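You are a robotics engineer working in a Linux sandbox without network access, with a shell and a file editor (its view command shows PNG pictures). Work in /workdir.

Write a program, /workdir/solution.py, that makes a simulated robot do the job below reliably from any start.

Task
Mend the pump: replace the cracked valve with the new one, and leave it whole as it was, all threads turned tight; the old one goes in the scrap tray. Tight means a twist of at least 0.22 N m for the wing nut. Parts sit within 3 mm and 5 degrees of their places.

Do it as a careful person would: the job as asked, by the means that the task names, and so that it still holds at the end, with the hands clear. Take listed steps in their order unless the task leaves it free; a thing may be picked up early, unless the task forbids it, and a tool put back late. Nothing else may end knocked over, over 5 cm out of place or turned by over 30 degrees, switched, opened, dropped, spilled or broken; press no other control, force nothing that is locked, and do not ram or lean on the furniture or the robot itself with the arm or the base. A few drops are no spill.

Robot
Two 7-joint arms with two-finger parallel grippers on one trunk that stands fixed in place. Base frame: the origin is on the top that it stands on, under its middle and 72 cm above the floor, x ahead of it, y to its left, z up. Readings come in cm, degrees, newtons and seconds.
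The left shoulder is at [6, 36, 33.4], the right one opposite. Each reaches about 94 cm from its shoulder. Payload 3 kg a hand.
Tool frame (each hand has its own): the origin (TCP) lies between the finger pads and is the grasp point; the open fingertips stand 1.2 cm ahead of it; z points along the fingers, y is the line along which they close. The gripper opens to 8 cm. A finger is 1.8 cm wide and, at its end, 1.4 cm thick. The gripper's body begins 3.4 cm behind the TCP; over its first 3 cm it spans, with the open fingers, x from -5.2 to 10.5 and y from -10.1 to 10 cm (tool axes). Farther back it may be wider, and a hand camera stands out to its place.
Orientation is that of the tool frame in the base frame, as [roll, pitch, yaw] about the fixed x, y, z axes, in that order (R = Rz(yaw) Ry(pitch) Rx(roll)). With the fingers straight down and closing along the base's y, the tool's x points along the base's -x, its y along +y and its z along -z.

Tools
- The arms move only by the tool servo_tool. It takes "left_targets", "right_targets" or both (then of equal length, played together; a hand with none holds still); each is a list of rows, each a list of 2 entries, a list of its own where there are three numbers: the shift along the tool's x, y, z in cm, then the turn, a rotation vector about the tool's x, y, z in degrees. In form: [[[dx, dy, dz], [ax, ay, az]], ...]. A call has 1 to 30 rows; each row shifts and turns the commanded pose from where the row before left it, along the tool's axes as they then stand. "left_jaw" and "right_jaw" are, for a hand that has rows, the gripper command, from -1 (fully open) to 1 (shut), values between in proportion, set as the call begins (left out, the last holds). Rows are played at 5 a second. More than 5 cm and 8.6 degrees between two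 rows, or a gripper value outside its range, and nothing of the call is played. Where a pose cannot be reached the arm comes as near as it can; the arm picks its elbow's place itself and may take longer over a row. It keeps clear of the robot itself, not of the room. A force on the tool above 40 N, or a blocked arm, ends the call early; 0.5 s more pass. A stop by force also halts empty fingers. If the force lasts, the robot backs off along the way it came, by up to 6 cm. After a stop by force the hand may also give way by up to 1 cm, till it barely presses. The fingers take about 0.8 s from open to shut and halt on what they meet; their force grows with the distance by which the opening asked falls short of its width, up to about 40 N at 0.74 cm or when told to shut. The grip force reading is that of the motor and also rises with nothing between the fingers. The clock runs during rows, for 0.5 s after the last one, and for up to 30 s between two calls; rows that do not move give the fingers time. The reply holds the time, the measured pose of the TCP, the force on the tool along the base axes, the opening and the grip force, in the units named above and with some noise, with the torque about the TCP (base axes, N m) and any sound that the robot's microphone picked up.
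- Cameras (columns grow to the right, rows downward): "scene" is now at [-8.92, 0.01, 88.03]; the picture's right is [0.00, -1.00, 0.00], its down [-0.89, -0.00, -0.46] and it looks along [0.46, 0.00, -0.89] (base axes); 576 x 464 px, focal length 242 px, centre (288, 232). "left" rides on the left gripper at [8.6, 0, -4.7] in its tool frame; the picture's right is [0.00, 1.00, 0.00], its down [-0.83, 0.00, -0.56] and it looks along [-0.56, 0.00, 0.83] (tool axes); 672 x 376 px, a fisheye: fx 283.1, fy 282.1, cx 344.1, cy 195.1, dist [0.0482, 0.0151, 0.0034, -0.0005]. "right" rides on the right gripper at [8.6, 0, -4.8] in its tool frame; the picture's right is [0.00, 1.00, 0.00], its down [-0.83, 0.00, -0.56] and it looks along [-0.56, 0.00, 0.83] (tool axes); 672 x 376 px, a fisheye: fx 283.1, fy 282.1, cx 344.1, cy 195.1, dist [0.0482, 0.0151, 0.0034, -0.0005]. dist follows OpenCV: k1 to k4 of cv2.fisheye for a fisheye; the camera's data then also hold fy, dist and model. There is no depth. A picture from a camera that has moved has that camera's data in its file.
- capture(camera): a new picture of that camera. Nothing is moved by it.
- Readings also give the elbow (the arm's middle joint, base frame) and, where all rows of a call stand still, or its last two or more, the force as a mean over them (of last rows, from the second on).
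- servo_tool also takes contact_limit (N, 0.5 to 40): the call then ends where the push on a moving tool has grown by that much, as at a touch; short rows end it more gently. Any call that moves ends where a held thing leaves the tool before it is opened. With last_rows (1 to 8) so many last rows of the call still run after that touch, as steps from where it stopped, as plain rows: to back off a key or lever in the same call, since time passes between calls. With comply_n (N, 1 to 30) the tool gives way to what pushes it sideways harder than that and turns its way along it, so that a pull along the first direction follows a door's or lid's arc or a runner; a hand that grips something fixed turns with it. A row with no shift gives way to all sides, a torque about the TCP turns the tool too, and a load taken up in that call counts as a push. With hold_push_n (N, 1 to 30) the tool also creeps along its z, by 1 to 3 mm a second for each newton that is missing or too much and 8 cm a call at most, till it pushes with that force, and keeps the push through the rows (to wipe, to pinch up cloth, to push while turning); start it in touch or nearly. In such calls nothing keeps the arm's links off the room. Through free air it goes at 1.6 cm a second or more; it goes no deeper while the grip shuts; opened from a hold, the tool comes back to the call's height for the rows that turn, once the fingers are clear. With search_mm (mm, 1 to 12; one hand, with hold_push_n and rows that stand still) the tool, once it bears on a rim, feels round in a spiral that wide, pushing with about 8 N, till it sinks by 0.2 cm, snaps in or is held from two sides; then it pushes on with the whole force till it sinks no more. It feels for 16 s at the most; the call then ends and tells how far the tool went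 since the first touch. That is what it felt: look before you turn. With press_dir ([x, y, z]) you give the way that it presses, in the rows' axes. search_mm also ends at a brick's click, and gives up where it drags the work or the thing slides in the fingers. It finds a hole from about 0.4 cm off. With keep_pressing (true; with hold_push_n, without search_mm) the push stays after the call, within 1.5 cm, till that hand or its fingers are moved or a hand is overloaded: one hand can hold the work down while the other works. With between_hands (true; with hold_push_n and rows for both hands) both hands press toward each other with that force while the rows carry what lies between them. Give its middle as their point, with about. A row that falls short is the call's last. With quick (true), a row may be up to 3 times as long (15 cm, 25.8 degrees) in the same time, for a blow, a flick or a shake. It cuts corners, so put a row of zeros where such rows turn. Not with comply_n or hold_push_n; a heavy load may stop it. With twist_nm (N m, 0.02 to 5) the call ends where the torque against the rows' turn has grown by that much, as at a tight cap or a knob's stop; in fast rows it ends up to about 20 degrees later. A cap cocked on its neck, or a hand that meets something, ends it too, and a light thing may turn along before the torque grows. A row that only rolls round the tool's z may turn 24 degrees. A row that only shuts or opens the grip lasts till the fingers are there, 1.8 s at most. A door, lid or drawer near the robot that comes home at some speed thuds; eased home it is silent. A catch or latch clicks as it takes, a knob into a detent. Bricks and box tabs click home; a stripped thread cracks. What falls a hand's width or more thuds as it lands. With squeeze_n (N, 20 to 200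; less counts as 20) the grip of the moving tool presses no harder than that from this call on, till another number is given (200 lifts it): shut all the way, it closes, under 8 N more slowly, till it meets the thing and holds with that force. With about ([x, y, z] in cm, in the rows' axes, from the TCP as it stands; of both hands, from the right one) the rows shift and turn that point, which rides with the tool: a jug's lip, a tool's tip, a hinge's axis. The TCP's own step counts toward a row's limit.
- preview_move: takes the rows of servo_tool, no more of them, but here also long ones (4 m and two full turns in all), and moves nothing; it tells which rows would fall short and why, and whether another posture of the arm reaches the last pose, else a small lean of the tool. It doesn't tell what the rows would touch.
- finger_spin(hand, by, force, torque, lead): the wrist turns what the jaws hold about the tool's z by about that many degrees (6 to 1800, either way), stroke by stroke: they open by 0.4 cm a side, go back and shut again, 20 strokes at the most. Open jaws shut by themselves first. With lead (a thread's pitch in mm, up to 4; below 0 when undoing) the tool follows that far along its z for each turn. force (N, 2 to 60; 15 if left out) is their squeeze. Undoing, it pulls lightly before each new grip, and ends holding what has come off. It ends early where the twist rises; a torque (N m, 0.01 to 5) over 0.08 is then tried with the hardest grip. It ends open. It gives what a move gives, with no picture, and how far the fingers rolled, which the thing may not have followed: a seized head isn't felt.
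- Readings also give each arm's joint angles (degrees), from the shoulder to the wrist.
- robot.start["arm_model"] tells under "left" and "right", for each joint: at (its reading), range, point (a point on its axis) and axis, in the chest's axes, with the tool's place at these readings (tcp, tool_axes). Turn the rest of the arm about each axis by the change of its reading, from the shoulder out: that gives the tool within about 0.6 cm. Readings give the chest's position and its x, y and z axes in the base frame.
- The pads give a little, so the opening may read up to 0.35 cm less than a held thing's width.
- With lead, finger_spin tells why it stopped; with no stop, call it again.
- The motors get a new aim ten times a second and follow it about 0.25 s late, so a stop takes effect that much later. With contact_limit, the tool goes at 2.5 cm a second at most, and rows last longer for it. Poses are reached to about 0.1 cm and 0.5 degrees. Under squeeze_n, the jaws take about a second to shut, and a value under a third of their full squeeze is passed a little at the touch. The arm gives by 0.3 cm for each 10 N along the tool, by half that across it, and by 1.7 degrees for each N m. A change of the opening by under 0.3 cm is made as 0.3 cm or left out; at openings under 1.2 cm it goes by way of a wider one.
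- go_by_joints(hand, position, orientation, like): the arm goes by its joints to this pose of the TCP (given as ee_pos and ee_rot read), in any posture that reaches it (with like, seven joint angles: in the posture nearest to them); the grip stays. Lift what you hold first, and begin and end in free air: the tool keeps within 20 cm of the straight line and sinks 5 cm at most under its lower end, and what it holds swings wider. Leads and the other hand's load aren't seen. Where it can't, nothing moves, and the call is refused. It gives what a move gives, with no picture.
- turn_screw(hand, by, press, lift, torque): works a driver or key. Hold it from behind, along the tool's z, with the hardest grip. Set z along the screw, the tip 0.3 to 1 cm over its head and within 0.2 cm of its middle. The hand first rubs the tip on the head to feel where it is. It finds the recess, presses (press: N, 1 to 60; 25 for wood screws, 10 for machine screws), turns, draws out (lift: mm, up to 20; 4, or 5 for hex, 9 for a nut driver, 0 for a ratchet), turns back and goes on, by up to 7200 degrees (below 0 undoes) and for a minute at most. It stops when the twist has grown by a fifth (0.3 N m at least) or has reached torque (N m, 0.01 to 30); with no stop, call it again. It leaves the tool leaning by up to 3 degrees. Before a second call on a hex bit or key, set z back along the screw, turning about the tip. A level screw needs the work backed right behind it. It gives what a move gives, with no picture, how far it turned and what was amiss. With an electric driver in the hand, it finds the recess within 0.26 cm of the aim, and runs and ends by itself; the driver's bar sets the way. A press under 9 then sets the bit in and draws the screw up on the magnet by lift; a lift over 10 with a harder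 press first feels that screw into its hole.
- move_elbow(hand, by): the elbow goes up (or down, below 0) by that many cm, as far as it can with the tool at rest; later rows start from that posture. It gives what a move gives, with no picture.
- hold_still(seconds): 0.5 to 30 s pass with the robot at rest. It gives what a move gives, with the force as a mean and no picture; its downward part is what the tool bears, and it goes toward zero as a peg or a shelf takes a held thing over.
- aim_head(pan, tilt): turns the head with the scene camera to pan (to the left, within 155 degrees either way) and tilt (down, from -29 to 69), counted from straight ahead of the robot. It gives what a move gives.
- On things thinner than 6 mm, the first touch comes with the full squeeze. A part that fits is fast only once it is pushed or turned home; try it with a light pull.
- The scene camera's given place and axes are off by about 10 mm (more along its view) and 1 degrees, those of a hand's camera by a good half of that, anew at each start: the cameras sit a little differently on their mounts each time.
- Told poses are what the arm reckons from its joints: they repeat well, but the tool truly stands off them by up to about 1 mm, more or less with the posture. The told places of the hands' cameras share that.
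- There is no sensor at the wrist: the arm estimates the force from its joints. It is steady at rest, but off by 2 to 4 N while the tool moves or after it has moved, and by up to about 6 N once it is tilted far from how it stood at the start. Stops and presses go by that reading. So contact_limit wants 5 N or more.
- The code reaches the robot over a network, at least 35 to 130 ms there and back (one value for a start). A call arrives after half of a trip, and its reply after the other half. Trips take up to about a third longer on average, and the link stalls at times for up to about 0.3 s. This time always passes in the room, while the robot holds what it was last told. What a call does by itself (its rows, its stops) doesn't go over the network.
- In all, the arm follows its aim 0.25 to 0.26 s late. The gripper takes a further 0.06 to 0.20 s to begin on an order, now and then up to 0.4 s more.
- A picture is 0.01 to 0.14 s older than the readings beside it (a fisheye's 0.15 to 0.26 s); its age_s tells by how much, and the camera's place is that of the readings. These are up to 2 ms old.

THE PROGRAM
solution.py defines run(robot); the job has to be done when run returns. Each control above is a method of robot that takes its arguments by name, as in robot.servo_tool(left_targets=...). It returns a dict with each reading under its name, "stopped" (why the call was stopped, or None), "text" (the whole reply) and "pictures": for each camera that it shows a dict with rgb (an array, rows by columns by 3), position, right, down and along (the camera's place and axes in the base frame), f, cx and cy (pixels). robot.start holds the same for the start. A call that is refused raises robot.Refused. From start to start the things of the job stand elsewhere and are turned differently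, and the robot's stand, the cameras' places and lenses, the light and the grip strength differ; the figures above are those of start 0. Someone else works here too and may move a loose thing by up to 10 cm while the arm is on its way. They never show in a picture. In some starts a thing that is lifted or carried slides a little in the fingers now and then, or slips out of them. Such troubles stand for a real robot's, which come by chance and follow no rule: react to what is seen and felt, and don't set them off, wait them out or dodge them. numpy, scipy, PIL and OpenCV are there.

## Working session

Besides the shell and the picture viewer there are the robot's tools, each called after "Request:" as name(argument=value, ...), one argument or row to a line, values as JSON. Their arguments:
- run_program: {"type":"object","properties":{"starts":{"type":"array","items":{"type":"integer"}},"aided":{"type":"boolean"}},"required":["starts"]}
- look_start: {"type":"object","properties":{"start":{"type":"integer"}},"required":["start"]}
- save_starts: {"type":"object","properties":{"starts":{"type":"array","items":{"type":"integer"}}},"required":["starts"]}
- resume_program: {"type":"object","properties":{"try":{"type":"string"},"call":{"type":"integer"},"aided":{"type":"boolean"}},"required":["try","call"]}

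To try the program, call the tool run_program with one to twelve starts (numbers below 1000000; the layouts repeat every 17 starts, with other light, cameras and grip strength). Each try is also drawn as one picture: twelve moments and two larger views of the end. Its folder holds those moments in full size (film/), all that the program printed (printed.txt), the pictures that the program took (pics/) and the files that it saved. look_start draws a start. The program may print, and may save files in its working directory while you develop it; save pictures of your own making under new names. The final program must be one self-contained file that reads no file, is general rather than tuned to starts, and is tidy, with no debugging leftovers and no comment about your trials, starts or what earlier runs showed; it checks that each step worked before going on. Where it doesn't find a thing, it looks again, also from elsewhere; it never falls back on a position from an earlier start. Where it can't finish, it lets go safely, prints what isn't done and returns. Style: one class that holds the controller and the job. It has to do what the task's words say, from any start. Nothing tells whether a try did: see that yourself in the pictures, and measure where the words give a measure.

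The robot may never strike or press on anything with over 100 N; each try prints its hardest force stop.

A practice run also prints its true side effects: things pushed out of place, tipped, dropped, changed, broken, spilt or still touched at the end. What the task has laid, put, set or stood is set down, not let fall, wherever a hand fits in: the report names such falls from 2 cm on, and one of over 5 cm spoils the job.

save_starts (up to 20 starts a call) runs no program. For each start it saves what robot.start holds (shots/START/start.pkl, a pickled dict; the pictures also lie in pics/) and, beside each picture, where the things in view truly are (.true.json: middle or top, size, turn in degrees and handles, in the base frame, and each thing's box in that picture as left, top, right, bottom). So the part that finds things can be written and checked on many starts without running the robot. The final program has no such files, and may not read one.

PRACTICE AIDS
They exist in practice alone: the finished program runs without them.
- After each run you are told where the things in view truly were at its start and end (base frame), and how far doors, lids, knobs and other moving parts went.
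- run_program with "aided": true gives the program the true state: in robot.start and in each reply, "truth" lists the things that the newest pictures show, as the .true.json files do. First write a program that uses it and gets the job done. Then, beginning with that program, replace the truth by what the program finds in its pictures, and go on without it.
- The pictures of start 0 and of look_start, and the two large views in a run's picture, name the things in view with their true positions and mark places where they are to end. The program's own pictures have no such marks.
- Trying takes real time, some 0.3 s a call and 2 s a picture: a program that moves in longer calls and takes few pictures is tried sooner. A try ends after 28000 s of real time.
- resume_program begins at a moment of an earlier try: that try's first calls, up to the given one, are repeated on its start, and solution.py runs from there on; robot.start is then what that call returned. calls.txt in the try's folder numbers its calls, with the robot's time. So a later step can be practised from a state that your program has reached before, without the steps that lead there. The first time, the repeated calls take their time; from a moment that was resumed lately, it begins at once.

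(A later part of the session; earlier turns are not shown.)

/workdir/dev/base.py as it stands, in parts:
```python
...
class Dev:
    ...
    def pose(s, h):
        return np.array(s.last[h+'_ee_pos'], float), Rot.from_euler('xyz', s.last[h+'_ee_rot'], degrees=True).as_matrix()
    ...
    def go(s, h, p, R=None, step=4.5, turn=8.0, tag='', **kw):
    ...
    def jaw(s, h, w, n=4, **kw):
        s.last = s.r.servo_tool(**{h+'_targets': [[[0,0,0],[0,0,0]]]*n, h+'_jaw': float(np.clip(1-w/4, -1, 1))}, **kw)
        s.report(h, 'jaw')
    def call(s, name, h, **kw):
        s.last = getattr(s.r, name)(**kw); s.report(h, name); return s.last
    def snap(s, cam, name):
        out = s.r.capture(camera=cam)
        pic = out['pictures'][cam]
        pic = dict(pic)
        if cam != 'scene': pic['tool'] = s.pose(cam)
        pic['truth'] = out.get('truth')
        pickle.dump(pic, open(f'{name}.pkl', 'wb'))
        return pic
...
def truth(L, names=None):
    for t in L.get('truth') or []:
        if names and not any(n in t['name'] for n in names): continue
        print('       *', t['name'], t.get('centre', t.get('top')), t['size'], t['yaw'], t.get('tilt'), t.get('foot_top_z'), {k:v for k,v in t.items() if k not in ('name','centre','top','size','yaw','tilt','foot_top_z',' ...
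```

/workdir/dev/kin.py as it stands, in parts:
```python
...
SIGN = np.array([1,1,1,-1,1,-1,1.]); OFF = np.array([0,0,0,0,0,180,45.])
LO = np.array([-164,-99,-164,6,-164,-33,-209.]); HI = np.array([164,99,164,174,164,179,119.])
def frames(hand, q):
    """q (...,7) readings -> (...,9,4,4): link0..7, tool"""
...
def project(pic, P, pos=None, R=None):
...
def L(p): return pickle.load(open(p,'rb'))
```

View /workdir/pics/v2.png

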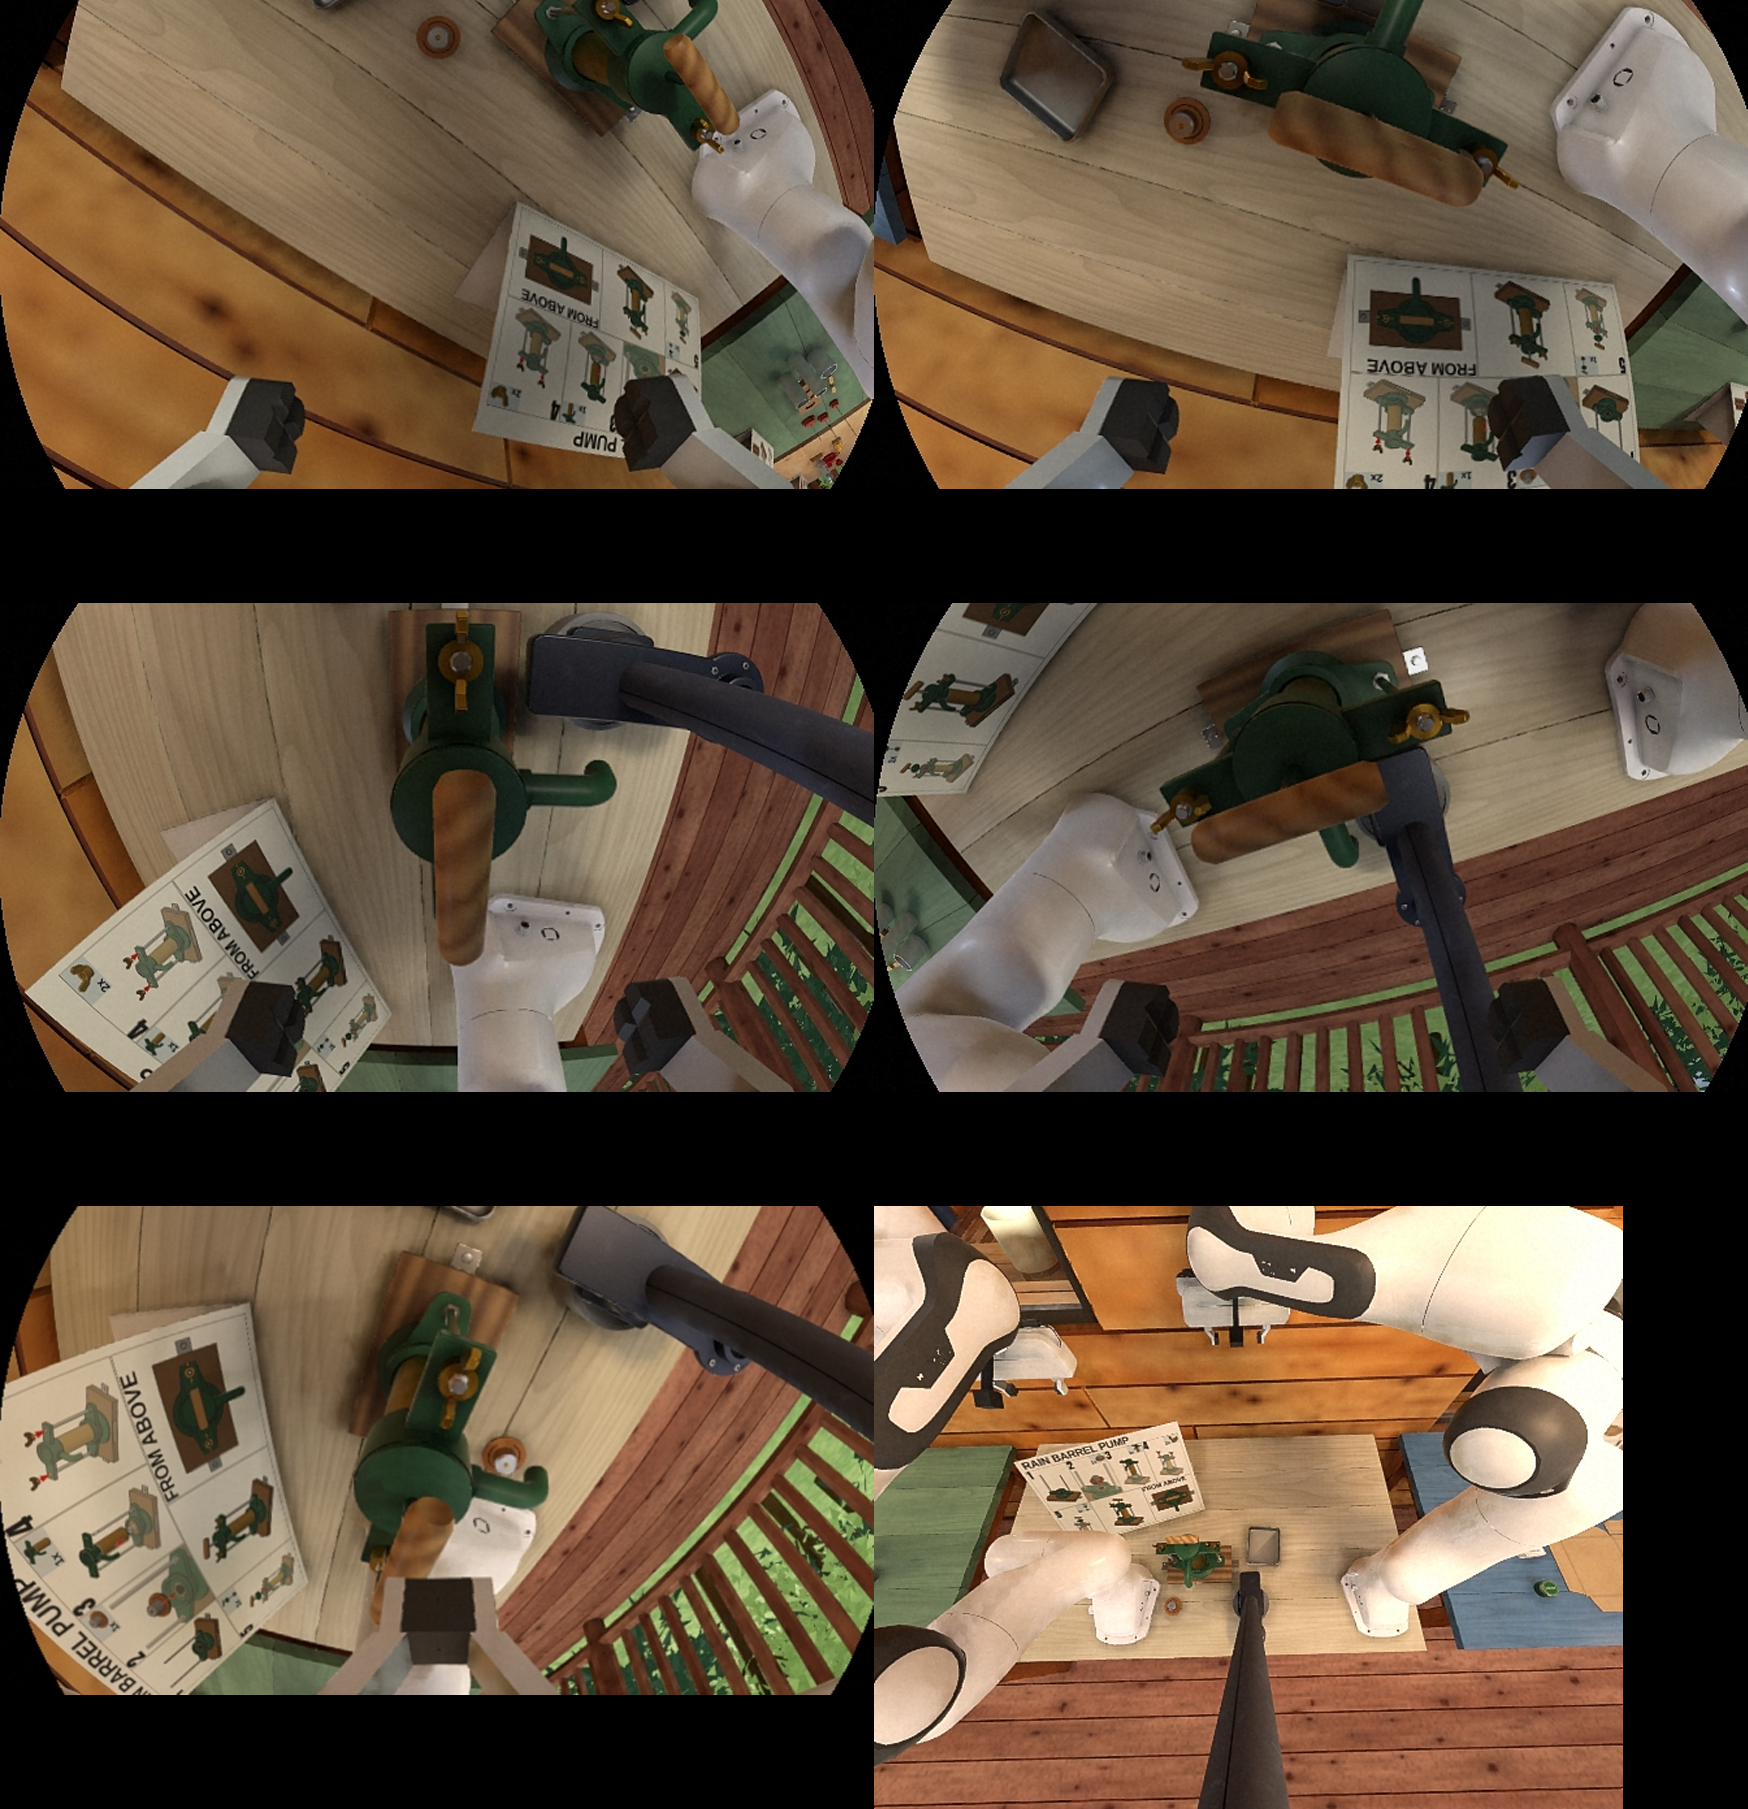

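```bash
cd /workdir/dev; cat >> kin.py <<'EOF'

# (link, from, to, radius, count)
RODS = [
 (0,(0,0,3),(0,0,12),6.6,3),(0,(-9,-3,3),(-9,3,3),6.4,2),(0,(-5,-3,3),(-5,3,3),6.4,2),(0,(-6,0,7),(-6,0,7),6.5,1),
 (1,(0,0,-19),(0,0,-13),5.6,2),(1,(0,-1.8,-9.7),(0,-7.4,0),5.6,4),(1,(0,-3,0),(0,-1,-5),5.6,2),
 (2,(0,0,7.4),(0,-13,0),5.6,5),(2,(0,0,3),(0,-5,1),5.6,2),(2,(0,-16,0),(0,-19,0),5.6,2),
 (3,(0,0,-10),(8.25,5.6,0),5.6,5),(3,(8.25,2,0),(4,1,-5),5.6,2),
 (4,(0,0,5.6),(-8.25,10,0),5.6,5),(4,(0,0,2),(-4,5,1),5.6,2),
 (5,(0,0,-26),(0,0,-22),5.6,2),(5,(0,3,-18),(0,3,-18),5.4,1),(5,(0,6.5,-14),(0,9,-5),3.8,4),(5,(0,5.5,0),(0,8,0),5.2,2),
 (6,(0,0,0),(8.8,0,0),5.1,4),(6,(8.8,3.9,0),(8.8,3.9,0),4.8,1),
 (7,(0,0,4),(0,0,7.5),4.6,2),(7,(3.3,3.3,8.3),(5.5,5.5,8.5),2.5,2),
 (8,(0,-7.7,-5.9),(0,7.7,-5.9),2.7,9),(8,(0,-7.5,-8.2),(0,7.5,-8.2),3.1,7),
 (8,(-3.9,0,-5.2),(-3.9,0,-7),2.4,2),(8,(9.2,0,-5.8),(9.2,0,-5.8),2.3,1),(8,(3.5,0,-8.7),(7,0,-6.9),1.0,4),
]
LINK=np.concatenate([[l]*n for l,a,b,r,n in RODS]); CEN=np.concatenate([np.linspace(a,b,n) for l,a,b,r,n in RODS]); RAD=np.concatenate([[r]*n for l,a,b,r,n in RODS])
def spheres(hand,q):
    F=frames(hand,q)[...,LINK,:,:]
    return (F[...,:3,:3]@CEN[...,None])[...,0]+F[...,:3,3]
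def draw_spheres(im,pic,C,R,s=1,col=(0,255,0)):
    for c,r in zip(C,R):
        v=c-pic['position'];D=np.linalg.norm(v)
        if D<r*1.05 or v@pic['along']<0.2*D: continue
        v/=D;a=np.cross(v,[0.3,0.5,0.8]);a/=np.linalg.norm(a);b=np.cross(v,a);t=np.linspace(0,2*np.pi,40)[:,None]
        rr=r*np.sqrt(1-(r/D)**2)
        uv=project(pic,c-v*r*r/D+rr*(a*np.cos(t)+b*np.sin(t)))
        cv2.polylines(im,[np.round((uv+0.5)*s).astype(np.int32)],True,col,1,cv2.LINE_AA)
EOF
cat > t2.py <<'EOF'
from kin import *
for s,q in [(12,[56.6,5.8,18.9,112.0,-2.2,62.2,56.2]),(14,[51.0,-5.3,27.9,124.9,3.0,59.5,45.8]),(1,[50.7,-6.3,26.4,124.2,3.2,61.6,53.8])]:
    d=L(f'../shots/{s}/start.pkl'); ql=d['left_joint angles']
    A=spheres('right',q);B=spheres('left',ql)
    D=np.linalg.norm(A[:,None]-B[None],axis=-1)-RAD[:,None]-RAD
    M=np.array([[D[LINK==i][:,LINK==j].min() for j in range(9)] for i in range(5,9)])
    print(s,ql);print(M)
d=L('../shots/12/start.pkl');pic=d['pictures']['scene']
im=cv2.resize(pic['rgb'][:,:,::-1],None,fx=1.5,fy=1.5)
for h in ('left','right'): draw_spheres(im,pic,spheres(h,d[h+'_joint angles']),RAD,1.5)
pic=L('../runs/005_start0/h90.pkl')
im2=cv2.resize(pic['rgb'][:,:,::-1],None,fx=1.85,fy=1.85)[:696,300:1243]
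im2f=cv2.resize(pic['rgb'][:,:,::-1],None,fx=1.85,fy=1.85)
import re
ls=[l for l in open('../runs/005_start0/printed.txt') if l.startswith(' left')]
q=eval(re.search(r'q (\[.*?\])',ls[4]).group(1))
draw_spheres(im2f,pic,spheres('left',q),RAD,1.85)
cv2.imwrite('../pics/v1.png',np.hstack([im,im2f[:696,400:1243]]))
EOF
python3 t2.py
```

```text
12 [-29.4, -33.6, -1.6, 139.5, -0.9, 74.0, -30.5]
[[35.94 22.35 12.36  9.49 16.33 18.6  32.27 39.41 34.78]
 [35.47 21.48 14.01 13.06 14.93 11.7  22.8  29.64 24.83]
 [29.48 17.85  9.48 16.05 19.65 16.06 24.85 30.37 25.  ]
 [21.64 10.53  2.37 16.57 23.14 19.9  25.46 29.1  23.18]]
14 [1.7, -49.1, -4.5, 138.1, -3.4, 91.0, -1.3]
[[38.11 26.01 17.83 19.73 23.75 19.97 28.72 31.93 27.35]
 [35.72 21.98 15.4  22.18 21.   10.85 18.51 21.49 17.16]
 [29.81 18.47 10.68 23.02 24.82 16.59 22.78 23.71 18.19]
 [21.48 10.67  2.13 18.65 26.01 22.85 27.77 27.68 20.49]]
1 [-15.1, -25.3, -1.8, 136.2, -0.8, 69.2, -16.4]
[[39.17 26.74 16.88 13.83 20.77 24.03 37.53 45.01 41.71]
 [37.19 23.65 15.55 12.02 16.42 15.2  27.53 34.78 31.58]
 [31.34 20.14 11.56 15.54 20.48 18.75 28.79 35.3  31.37]
 [22.95 12.14  3.1  14.92 22.53 21.77 29.75 35.   29.69]]
```

View /workdir/pics/v1.png

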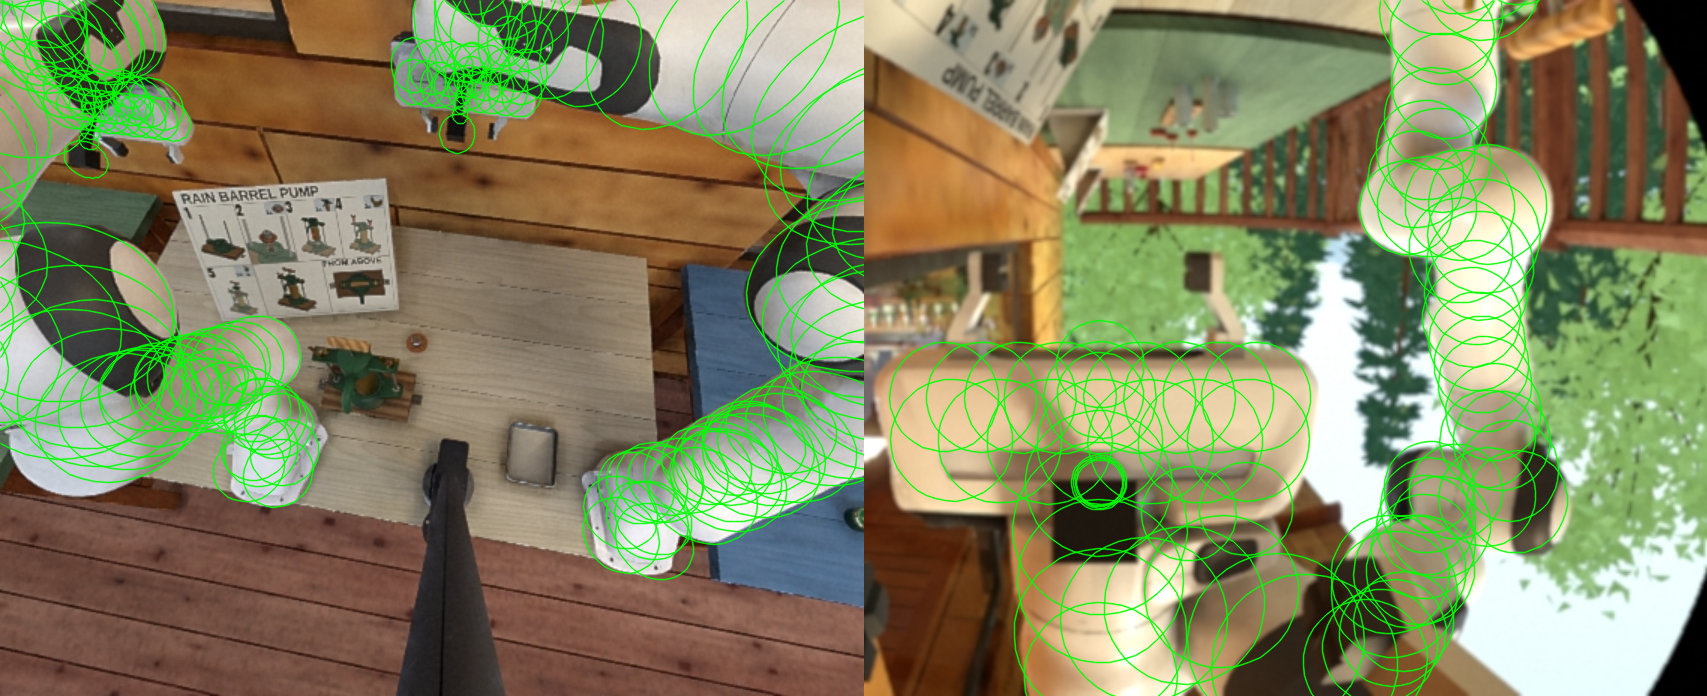

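```bash
cd /workdir/dev; cat >> kin.py <<'EOF'

def rz(a):
    a=np.asarray(a,float);c,s=np.cos(a),np.sin(a);M=np.zeros(a.shape+(3,3));M[...,0,0]=c;M[...,1,1]=c;M[...,0,1]=-s;M[...,1,0]=s;M[...,2,2]=1;return M
RX=Rot.from_euler('x',90,degrees=True).as_matrix()
def ik(hand,p,R,step=4):
    p=np.array(p,float)
    if hand=='left':
        M=np.diag([1,-1,1.]);p=M@p;R=M@R@M
    q7=np.radians(np.arange(-164,164.1,step))
    R6=R@rz(np.radians(-135))@rz(-q7)@RX.T
    W=p-20.7*R[:,2]-8.8*R6[:,:,0]
    S=np.array([6,-36,33.4])
    v6=np.einsum('nij,ni->nj',R6,S-W)
    a,b=np.hypot(31.6,8.25),np.hypot(38.4,8.25)
    with np.errstate(invalid='ignore'):
        q4=np.arccos((a*a+b*b-(v6**2).sum(1))/(2*a*b))-np.pi-np.arctan2(8.25,31.6)-np.arctan2(8.25,38.4)
        vx=-8.25*np.cos(q4)-31.6*np.sin(q4)+8.25; vz=8.25*np.sin(q4)-31.6*np.cos(q4)-38.4
        s5=np.arcsin(v6[:,2]/vx)
    out=[]
    for q5 in (s5,np.where(s5>0,np.pi,-np.pi)-s5):
        q6=(np.arctan2(vz,vx*np.cos(q5))-np.arctan2(v6[:,1],v6[:,0]))%(2*np.pi)
        R3=R6@rz(-q6)@RX.T@rz(-q5)@RX@rz(-q4)@RX.T
        for sg in (1,-1):
            q2=sg*np.arccos(np.clip(R3[:,2,2],-1,1));q1=np.arctan2(sg*R3[:,1,2],sg*R3[:,0,2]);q3=np.arctan2(sg*R3[:,2,1],-sg*R3[:,2,0])
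            out.append(np.stack([q1,q2,q3,q4,q5,q6,q7],1))
    Q=(np.degrees(np.concatenate(out))-OFF)*SIGN
    return Q[np.all((Q>LO)&(Q<HI),1)]
def down(yaw=0.0): return rz(np.radians(yaw))@np.diag([-1.,1,-1])
def lean(yaw,tilt,az):
    """hand's back leans by tilt toward azimuth az"""
    a=np.radians(az);return Rot.from_rotvec(np.radians(tilt)*np.array([-np.sin(a),np.cos(a),0])).as_matrix()@down(yaw)
EOF
cat > t3.py <<'EOF'
from kin import *
q=np.array([47.3,-7.5,29.0,139.0,4.9,47.6,-17.]);F=frames('right',q)[8]
Q=ik('right',F[:3,3],F[:3,:3],1);print(Q[np.abs(Q-q).sum(1).argmin()],len(Q),np.abs(frames('right',Q)[:,8]-F).max())
def dist(A,ra,B,rb): return (np.linalg.norm(A[...,:,None,:]-B[...,None,:,:],axis=-1)-ra[:,None]-rb)
for nut in [(12,21.4),(17,26.4),(17,21.4)]:
  az=np.degrees(np.arctan2(nut[1]-36,nut[0]-6))
  print(nut,az)
  for d1 in (-30,-15,0,15,30,150,165,180,195,210):
    q1=(-az+d1+180)%360-180
    ql=[q1,-35 if d1<90 else 35,0,100,0,90,0]
    B=spheres('left',ql);m=LINK<=3
    row=[]
    for yaw in range(30,241,15):
        p=np.array([*nut,20.5]);R=down(yaw)
        Q=ik('right',p,R);qq=Q[np.abs(Q-[50,0,25,130,0,50,70-yaw]).sum(1).argmin()]
        A=spheres('right',qq)
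        row.append(dist(A[LINK>=5],RAD[LINK>=5],B[m],RAD[m]).min())
    print('  ',round(q1),np.round(row,1))
print(list(range(30,241,15)))
EOF
python3 t3.py
```

```text
[ 47.3  -7.5  29.  139.    4.9  47.6 -17. ] 156 5.3290705182007514e-14
(12, 21.4) -67.65935204000587
   38 [-0.2 -0.9 -0.7  0.2  1.7  3.4  3.5  3.4  3.5  2.3  0.9 -0.6 -1.3 -2.1 -1.9]
   53 [ 0.1  0.7  0.9  1.8  3.3  4.2  4.3  4.7  3.8  2.   0.6 -0.1 -0.5 -0.2  0. ]
   68 [-0.1  1.   2.3  3.6  4.2  4.   4.   4.4  2.6  1.3  0.3 -0.3 -0.1  0.5  1.7]
   83 [-0.4  0.7  2.4  3.8  3.4  3.4  3.7  2.8  1.1 -0.1 -0.7 -0.7 -0.4  0.7  1.8]
   98 [-0.8  0.5  2.1  2.6  2.3  2.4  2.8  1.  -0.7 -1.9 -2.2 -1.8 -0.8  0.5  0.8]
   -142 [-1.8 -2.1 -1.5 -0.   1.7  2.7  2.4  2.3  2.6  2.1  0.4 -0.8 -1.8 -2.1 -1.9]
   -127 [-0.7 -0.7 -0.1  1.2  3.   3.7  3.4  3.4  3.8  2.3  0.7 -0.4 -0.7 -0.7 -0.1]
   -112 [-0.3  0.4  1.3  2.6  4.4  4.   4.   4.2  3.   1.7  0.5 -0.1 -0.3  0.4  1.3]
   -97 [-0.1  0.6  2.   3.8  4.7  4.3  4.2  2.8  1.1 -0.  -0.3 -0.5 -0.1  0.6  2. ]
   -82 [ 0.2  0.9  2.3  3.5  3.4  3.5  3.   1.  -0.7 -1.9 -2.1 -1.3 -0.6  0.9  1.7]
(17, 26.4) -41.112090439166934
   11 [-0.5 -1.1 -1.2 -1.7 -1.5 -0.5  1.   2.4  2.4  2.4  2.4  0.8 -0.5 -1.9 -2.5]
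   26 [-0.8 -1.3 -0.8 -0.2  0.   1.1  2.6  3.   3.2  3.7  2.3  0.5 -0.8 -1.3 -1.7]
   41 [-1.1 -1.6 -1.1  0.3  1.6  2.8  3.   2.8  3.   2.8  1.1 -0.1 -1.1 -1.6 -1.1]
   56 [-1.8 -1.8 -1.3  0.   1.8  2.5  2.2  2.3  2.7  1.2 -0.4 -1.5 -1.8 -1.8 -1.3]
   71 [-3.2 -2.5 -1.6 -0.2  1.6  1.4  1.3  1.4  1.4 -0.6 -2.2 -3.1 -3.2 -2.5 -1.6]
   -169 [-1.  -2.  -2.9 -3.2 -2.3 -0.8  1.   1.5  1.3  1.3  1.5  0.7 -1.  -2.  -2.9]
   -154 [-0.7 -1.7 -1.8 -1.8 -1.   0.4  2.3  2.5  2.2  2.3  2.6  0.9 -0.7 -1.7 -1.8]
   -139 [-0.4 -1.4 -1.4 -0.6  0.4  1.8  3.2  2.8  2.8  3.1  1.5  0.2 -0.8 -1.4 -1.4]
   -124 [-0.5 -1.2 -1.2 -0.2  1.3  3.1  3.4  3.1  3.1  1.2 -0.4 -1.2 -1.6 -1.6 -1.2]
   -109 [-1.5 -1.1 -0.9  0.   1.6  2.4  2.4  2.4  1.4 -0.6 -2.2 -3.1 -2.8 -2.3 -1.2]
(17, 21.4) -53.00472885729286
   23 [2.3 1.4 0.9 1.3 2.4 4.  5.7 5.6 5.4 5.5 4.6 3.  1.7 0.6 0.1]
   38 [2.4 2.6 2.7 3.  4.1 5.6 6.7 6.8 7.2 6.1 4.3 3.  2.4 1.9 2. ]
   53 [2.1 2.3 3.3 4.6 5.9 6.7 6.4 6.5 6.8 5.  3.7 2.8 2.1 2.3 3. ]
   68 [1.7 2.1 3.1 4.6 6.3 5.9 5.8 6.1 5.2 3.5 2.3 1.6 1.7 2.1 3.1]
   83 [0.4 1.4 2.8 4.4 4.9 4.6 4.7 5.1 3.5 1.7 0.5 0.1 0.4 1.4 2.8]
   -157 [1.3 0.3 0.2 1.  2.4 4.  5.1 4.7 4.6 4.9 4.3 2.7 1.3 0.3 0.1]
   -142 [2.  1.7 1.6 2.4 3.7 5.5 6.1 5.8 5.9 6.3 4.5 3.  2.  1.7 1.6]
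   -127 [2.3 2.2 2.8 3.8 5.2 6.9 6.5 6.5 6.7 5.5 4.1 3.  2.3 2.2 2.8]
   -112 [2.6 2.4 3.1 4.5 6.2 7.1 6.8 6.7 5.2 3.5 2.4 2.  1.9 2.4 3.1]
   -97 [1.5 2.4 3.4 4.7 5.5 5.4 5.6 5.5 3.5 1.7 0.5 0.1 0.7 1.7 3.1]
[30, 45, 60, 75, 90, 105, 120, 135, 150, 165, 180, 195, 210, 225, 240]
```

```bash
cd /workdir
cat > dev/e7.py <<'EOF'
import os
def nut_state(d, name, y):
    pic = d.snap('right', name)
    for t in pic['truth']:
        if t['name'] == 'wing nut' and abs(t['centre'][1]-y) < 2: print('   NUT', name, t['centre'], t['yaw'], t['tilt'], t['foot_top_z']); return t
def orbit(dist, n=400):
    th = np.linspace(0, 2*np.pi, n, endpoint=False)+1e-6
    P = np.stack([np.sign(np.cos(th))*1.4+dist*np.cos(th), np.sign(np.sin(th))*0.9+dist*np.sin(th)], 1)
    P = np.vstack([[1.4+dist, 0], P, [1.4+dist, 0]])
    s = np.r_[0, np.cumsum(np.linalg.norm(np.diff(P, axis=0), axis=1))]; s /= s[-1]
    return lambda u: np.stack([np.interp(u % 1, s, P[:, 0]), np.interp(u % 1, s, P[:, 1])], -1)
def crank(d, c, u0, u1, z, per=15, dist=1.25, **kw):
    f = orbit(dist); p, R = d.pose('right')
    us = np.linspace(u0, u1, int(np.ceil(abs(u1-u0)*per))+1)[1:]
    rows = []
    for u in us:
        q = np.r_[np.array(c[:2])+f(u), z]; rows.append([(R.T@(q-p)).tolist(), [0,0,0]]); p = q
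    return d.call('servo_tool', 'right', right_targets=rows, **kw)
def plunger_out(d):
    d.go('right', [30,0,40], down(45)); d.go('right', [17,10,32], down(90))
    d.go('right', [17,10,25.2], down(90), step=2); d.jaw('right', 0, n=1, squeeze_n=200)
    d.go('right', [17,10,39], down(90), step=3); d.go('right', [42,-20,39], down(90)); d.go('right', [42,-20,17], down(90))
    d.go('right', [42,-20,15.35], down(90), step=0.4); d.jaw('right', 5, n=1); d.go('right', [42,-20,30], down(90))
def torque_curve(d, c, sgn, yaw, n, step):
    for k in range(n):
        d.last = d.r.servo_tool(right_targets=[[[0,0,0],[0,0,sgn*step]]]+[[[0,0,0],[0,0,0]]]*2); L = d.last
        extra = [l for l in L['text'].split('\n') if not l.startswith(('left', 'right', 't:', 'chest', 'head pan'))]
        print('TQ', k, L['right_ee_rot'][2], L['right_ft_torque'], L['right_contact_force'], L['right_grip_width'], L['stopped'], extra)
        if k % 4 == 3: nut_state(d, f'tq{k}', c[1])
def run(robot):
    d = Dev(robot); start = int(os.getcwd().split('start')[-1]); v = start//17
    plunger_out(d)
    c = np.array([17, 3.6, 0])
    def loosen(c):
        d.go('right', c+[0,0,30], down(90)); d.jaw('right', 3, n=1); d.go('right', c+[0,0,20.4], down(90), step=2); d.jaw('right', 0, n=1)
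        d.go('right', c+[0,0,20.45], down(150)); d.jaw('right', 3, n=1); d.go('right', c+[0,0,24], down(150)); d.go('right', c+[0,0,24], down(90), right_jaw=1)
    def spin_off(c, tag):
        nut_state(d, tag+'a', c[1])
        d.go('right', c+[2.65,0,24], down(90), right_jaw=1); d.go('right', c+[2.65,0,21.6], down(90), step=1)
        for k in range(3):
            crank(d, c, 2*k, 2*k+2, 21.6); nut_state(d, f'{tag}b{k}', c[1])
        d.go('right', d.pose('right')[0]+[0,0,3], down(90))
        d.go('right', c+[0,0,25], down(90), right_jaw=0.25)
        t = nut_state(d, tag+'c', c[1]); yaw = (t['yaw']-30) % 180+30
        d.go('right', c+[0,0,25], down(yaw)); d.go('right', c+[0,0,21.1], down(yaw), step=1); d.jaw('right', 0, n=1)
        d.go('right', c+[0,0,23], down(yaw), step=0.3, contact_limit=8)
        nut_state(d, tag+'d', c[1]); return yaw
    if v == 0:
        for i, c in enumerate([np.array([17,3.6,0]), np.array([17,16.4,0])]):
            loosen(c); yaw = spin_off(c, f'n{i}')
            d.go('right', c+[0,0,30], down(yaw)); s = np.array([32,-2+8*i,0])
            d.go('right', s+[0,0,30], down(90)); d.go('right', s+[0,0,3], down(90)); d.go('right', s+[0,0,1.5], down(90), step=0.4)
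            d.jaw('right', 3, n=1); d.go('right', s+[0,0,6], down(90)); truth(d.snap('right', f'set{i}'), ['nut']); d.go('right', s+[0,0,30], down(90), right_jaw=-1)
        d.go('right', [17,10,28], down(90)); truth(d.snap('right', 'b0'))
    if v == 1:
        d.go('right', c+[0,0,30], down(120)); d.jaw('right', 3, n=1); d.go('right', c+[0,0,20.4], down(100), step=2); d.jaw('right', 0, n=1)
        torque_curve(d, c, 1, 100, 44, 3)
    if v in (2, 3):
        if v == 2: loosen(c)
        else:
            d.go('right', c+[2.65,0,30], down(90), right_jaw=1); d.go('right', c+[2.65,0,21.6], down(90), step=2)
            for k in range(8): crank(d, c, k*0.03, k*0.03+0.03, 21.6, per=100)
            nut_state(d, 'loose', c[1]); d.go('right', d.pose('right')[0]+[0,0,3], down(90))
        yaw = spin_off(c, 'n')
        yaw2 = yaw + (60 if yaw < 110 else -60)
        d.go('right', c+[0,0,23], down(yaw2)); nut_state(d, 'up', c[1])
        d.go('right', c+[0,0,21.1], down(yaw2), step=0.2, contact_limit=8); nut_state(d, 'on', c[1])
        if v == 2:
            d.call('servo_tool', 'right', right_targets=[[[0,0,0],[0,0,8]]]*6, hold_push_n=4); nut_state(d, 'on2', c[1])
        d.jaw('right', 3, n=1); d.go('right', c+[0,0,25]); d.go('right', c+[0,0,25], down(90), right_jaw=1)
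        t = nut_state(d, 'on3', c[1]); u = ((t['yaw']+90) % 180)/360
        f = orbit(1.25); d.go('right', np.r_[c[:2]+f(u), 25], down(90)); d.go('right', np.r_[c[:2]+f(u), 21.6], down(90), step=1)
        for k in range(4):
            crank(d, c, u, u-1, 21.6); u -= 1; nut_state(d, f'in{k}', c[1])
        for k in range(12):
            L = crank(d, c, u, u-0.25, 21.6, per=40, contact_limit=15); u -= 0.25; nut_state(d, f'slow{k}', c[1])
            if L['stopped']: break
        d.call('hold_still', 'right', seconds=0.5)
EOF
cat dev/base.py dev/e7.py > solution.py; echo 'print("\n"*0+" "*1500)' >/dev/null
```

```text
(no output)
```

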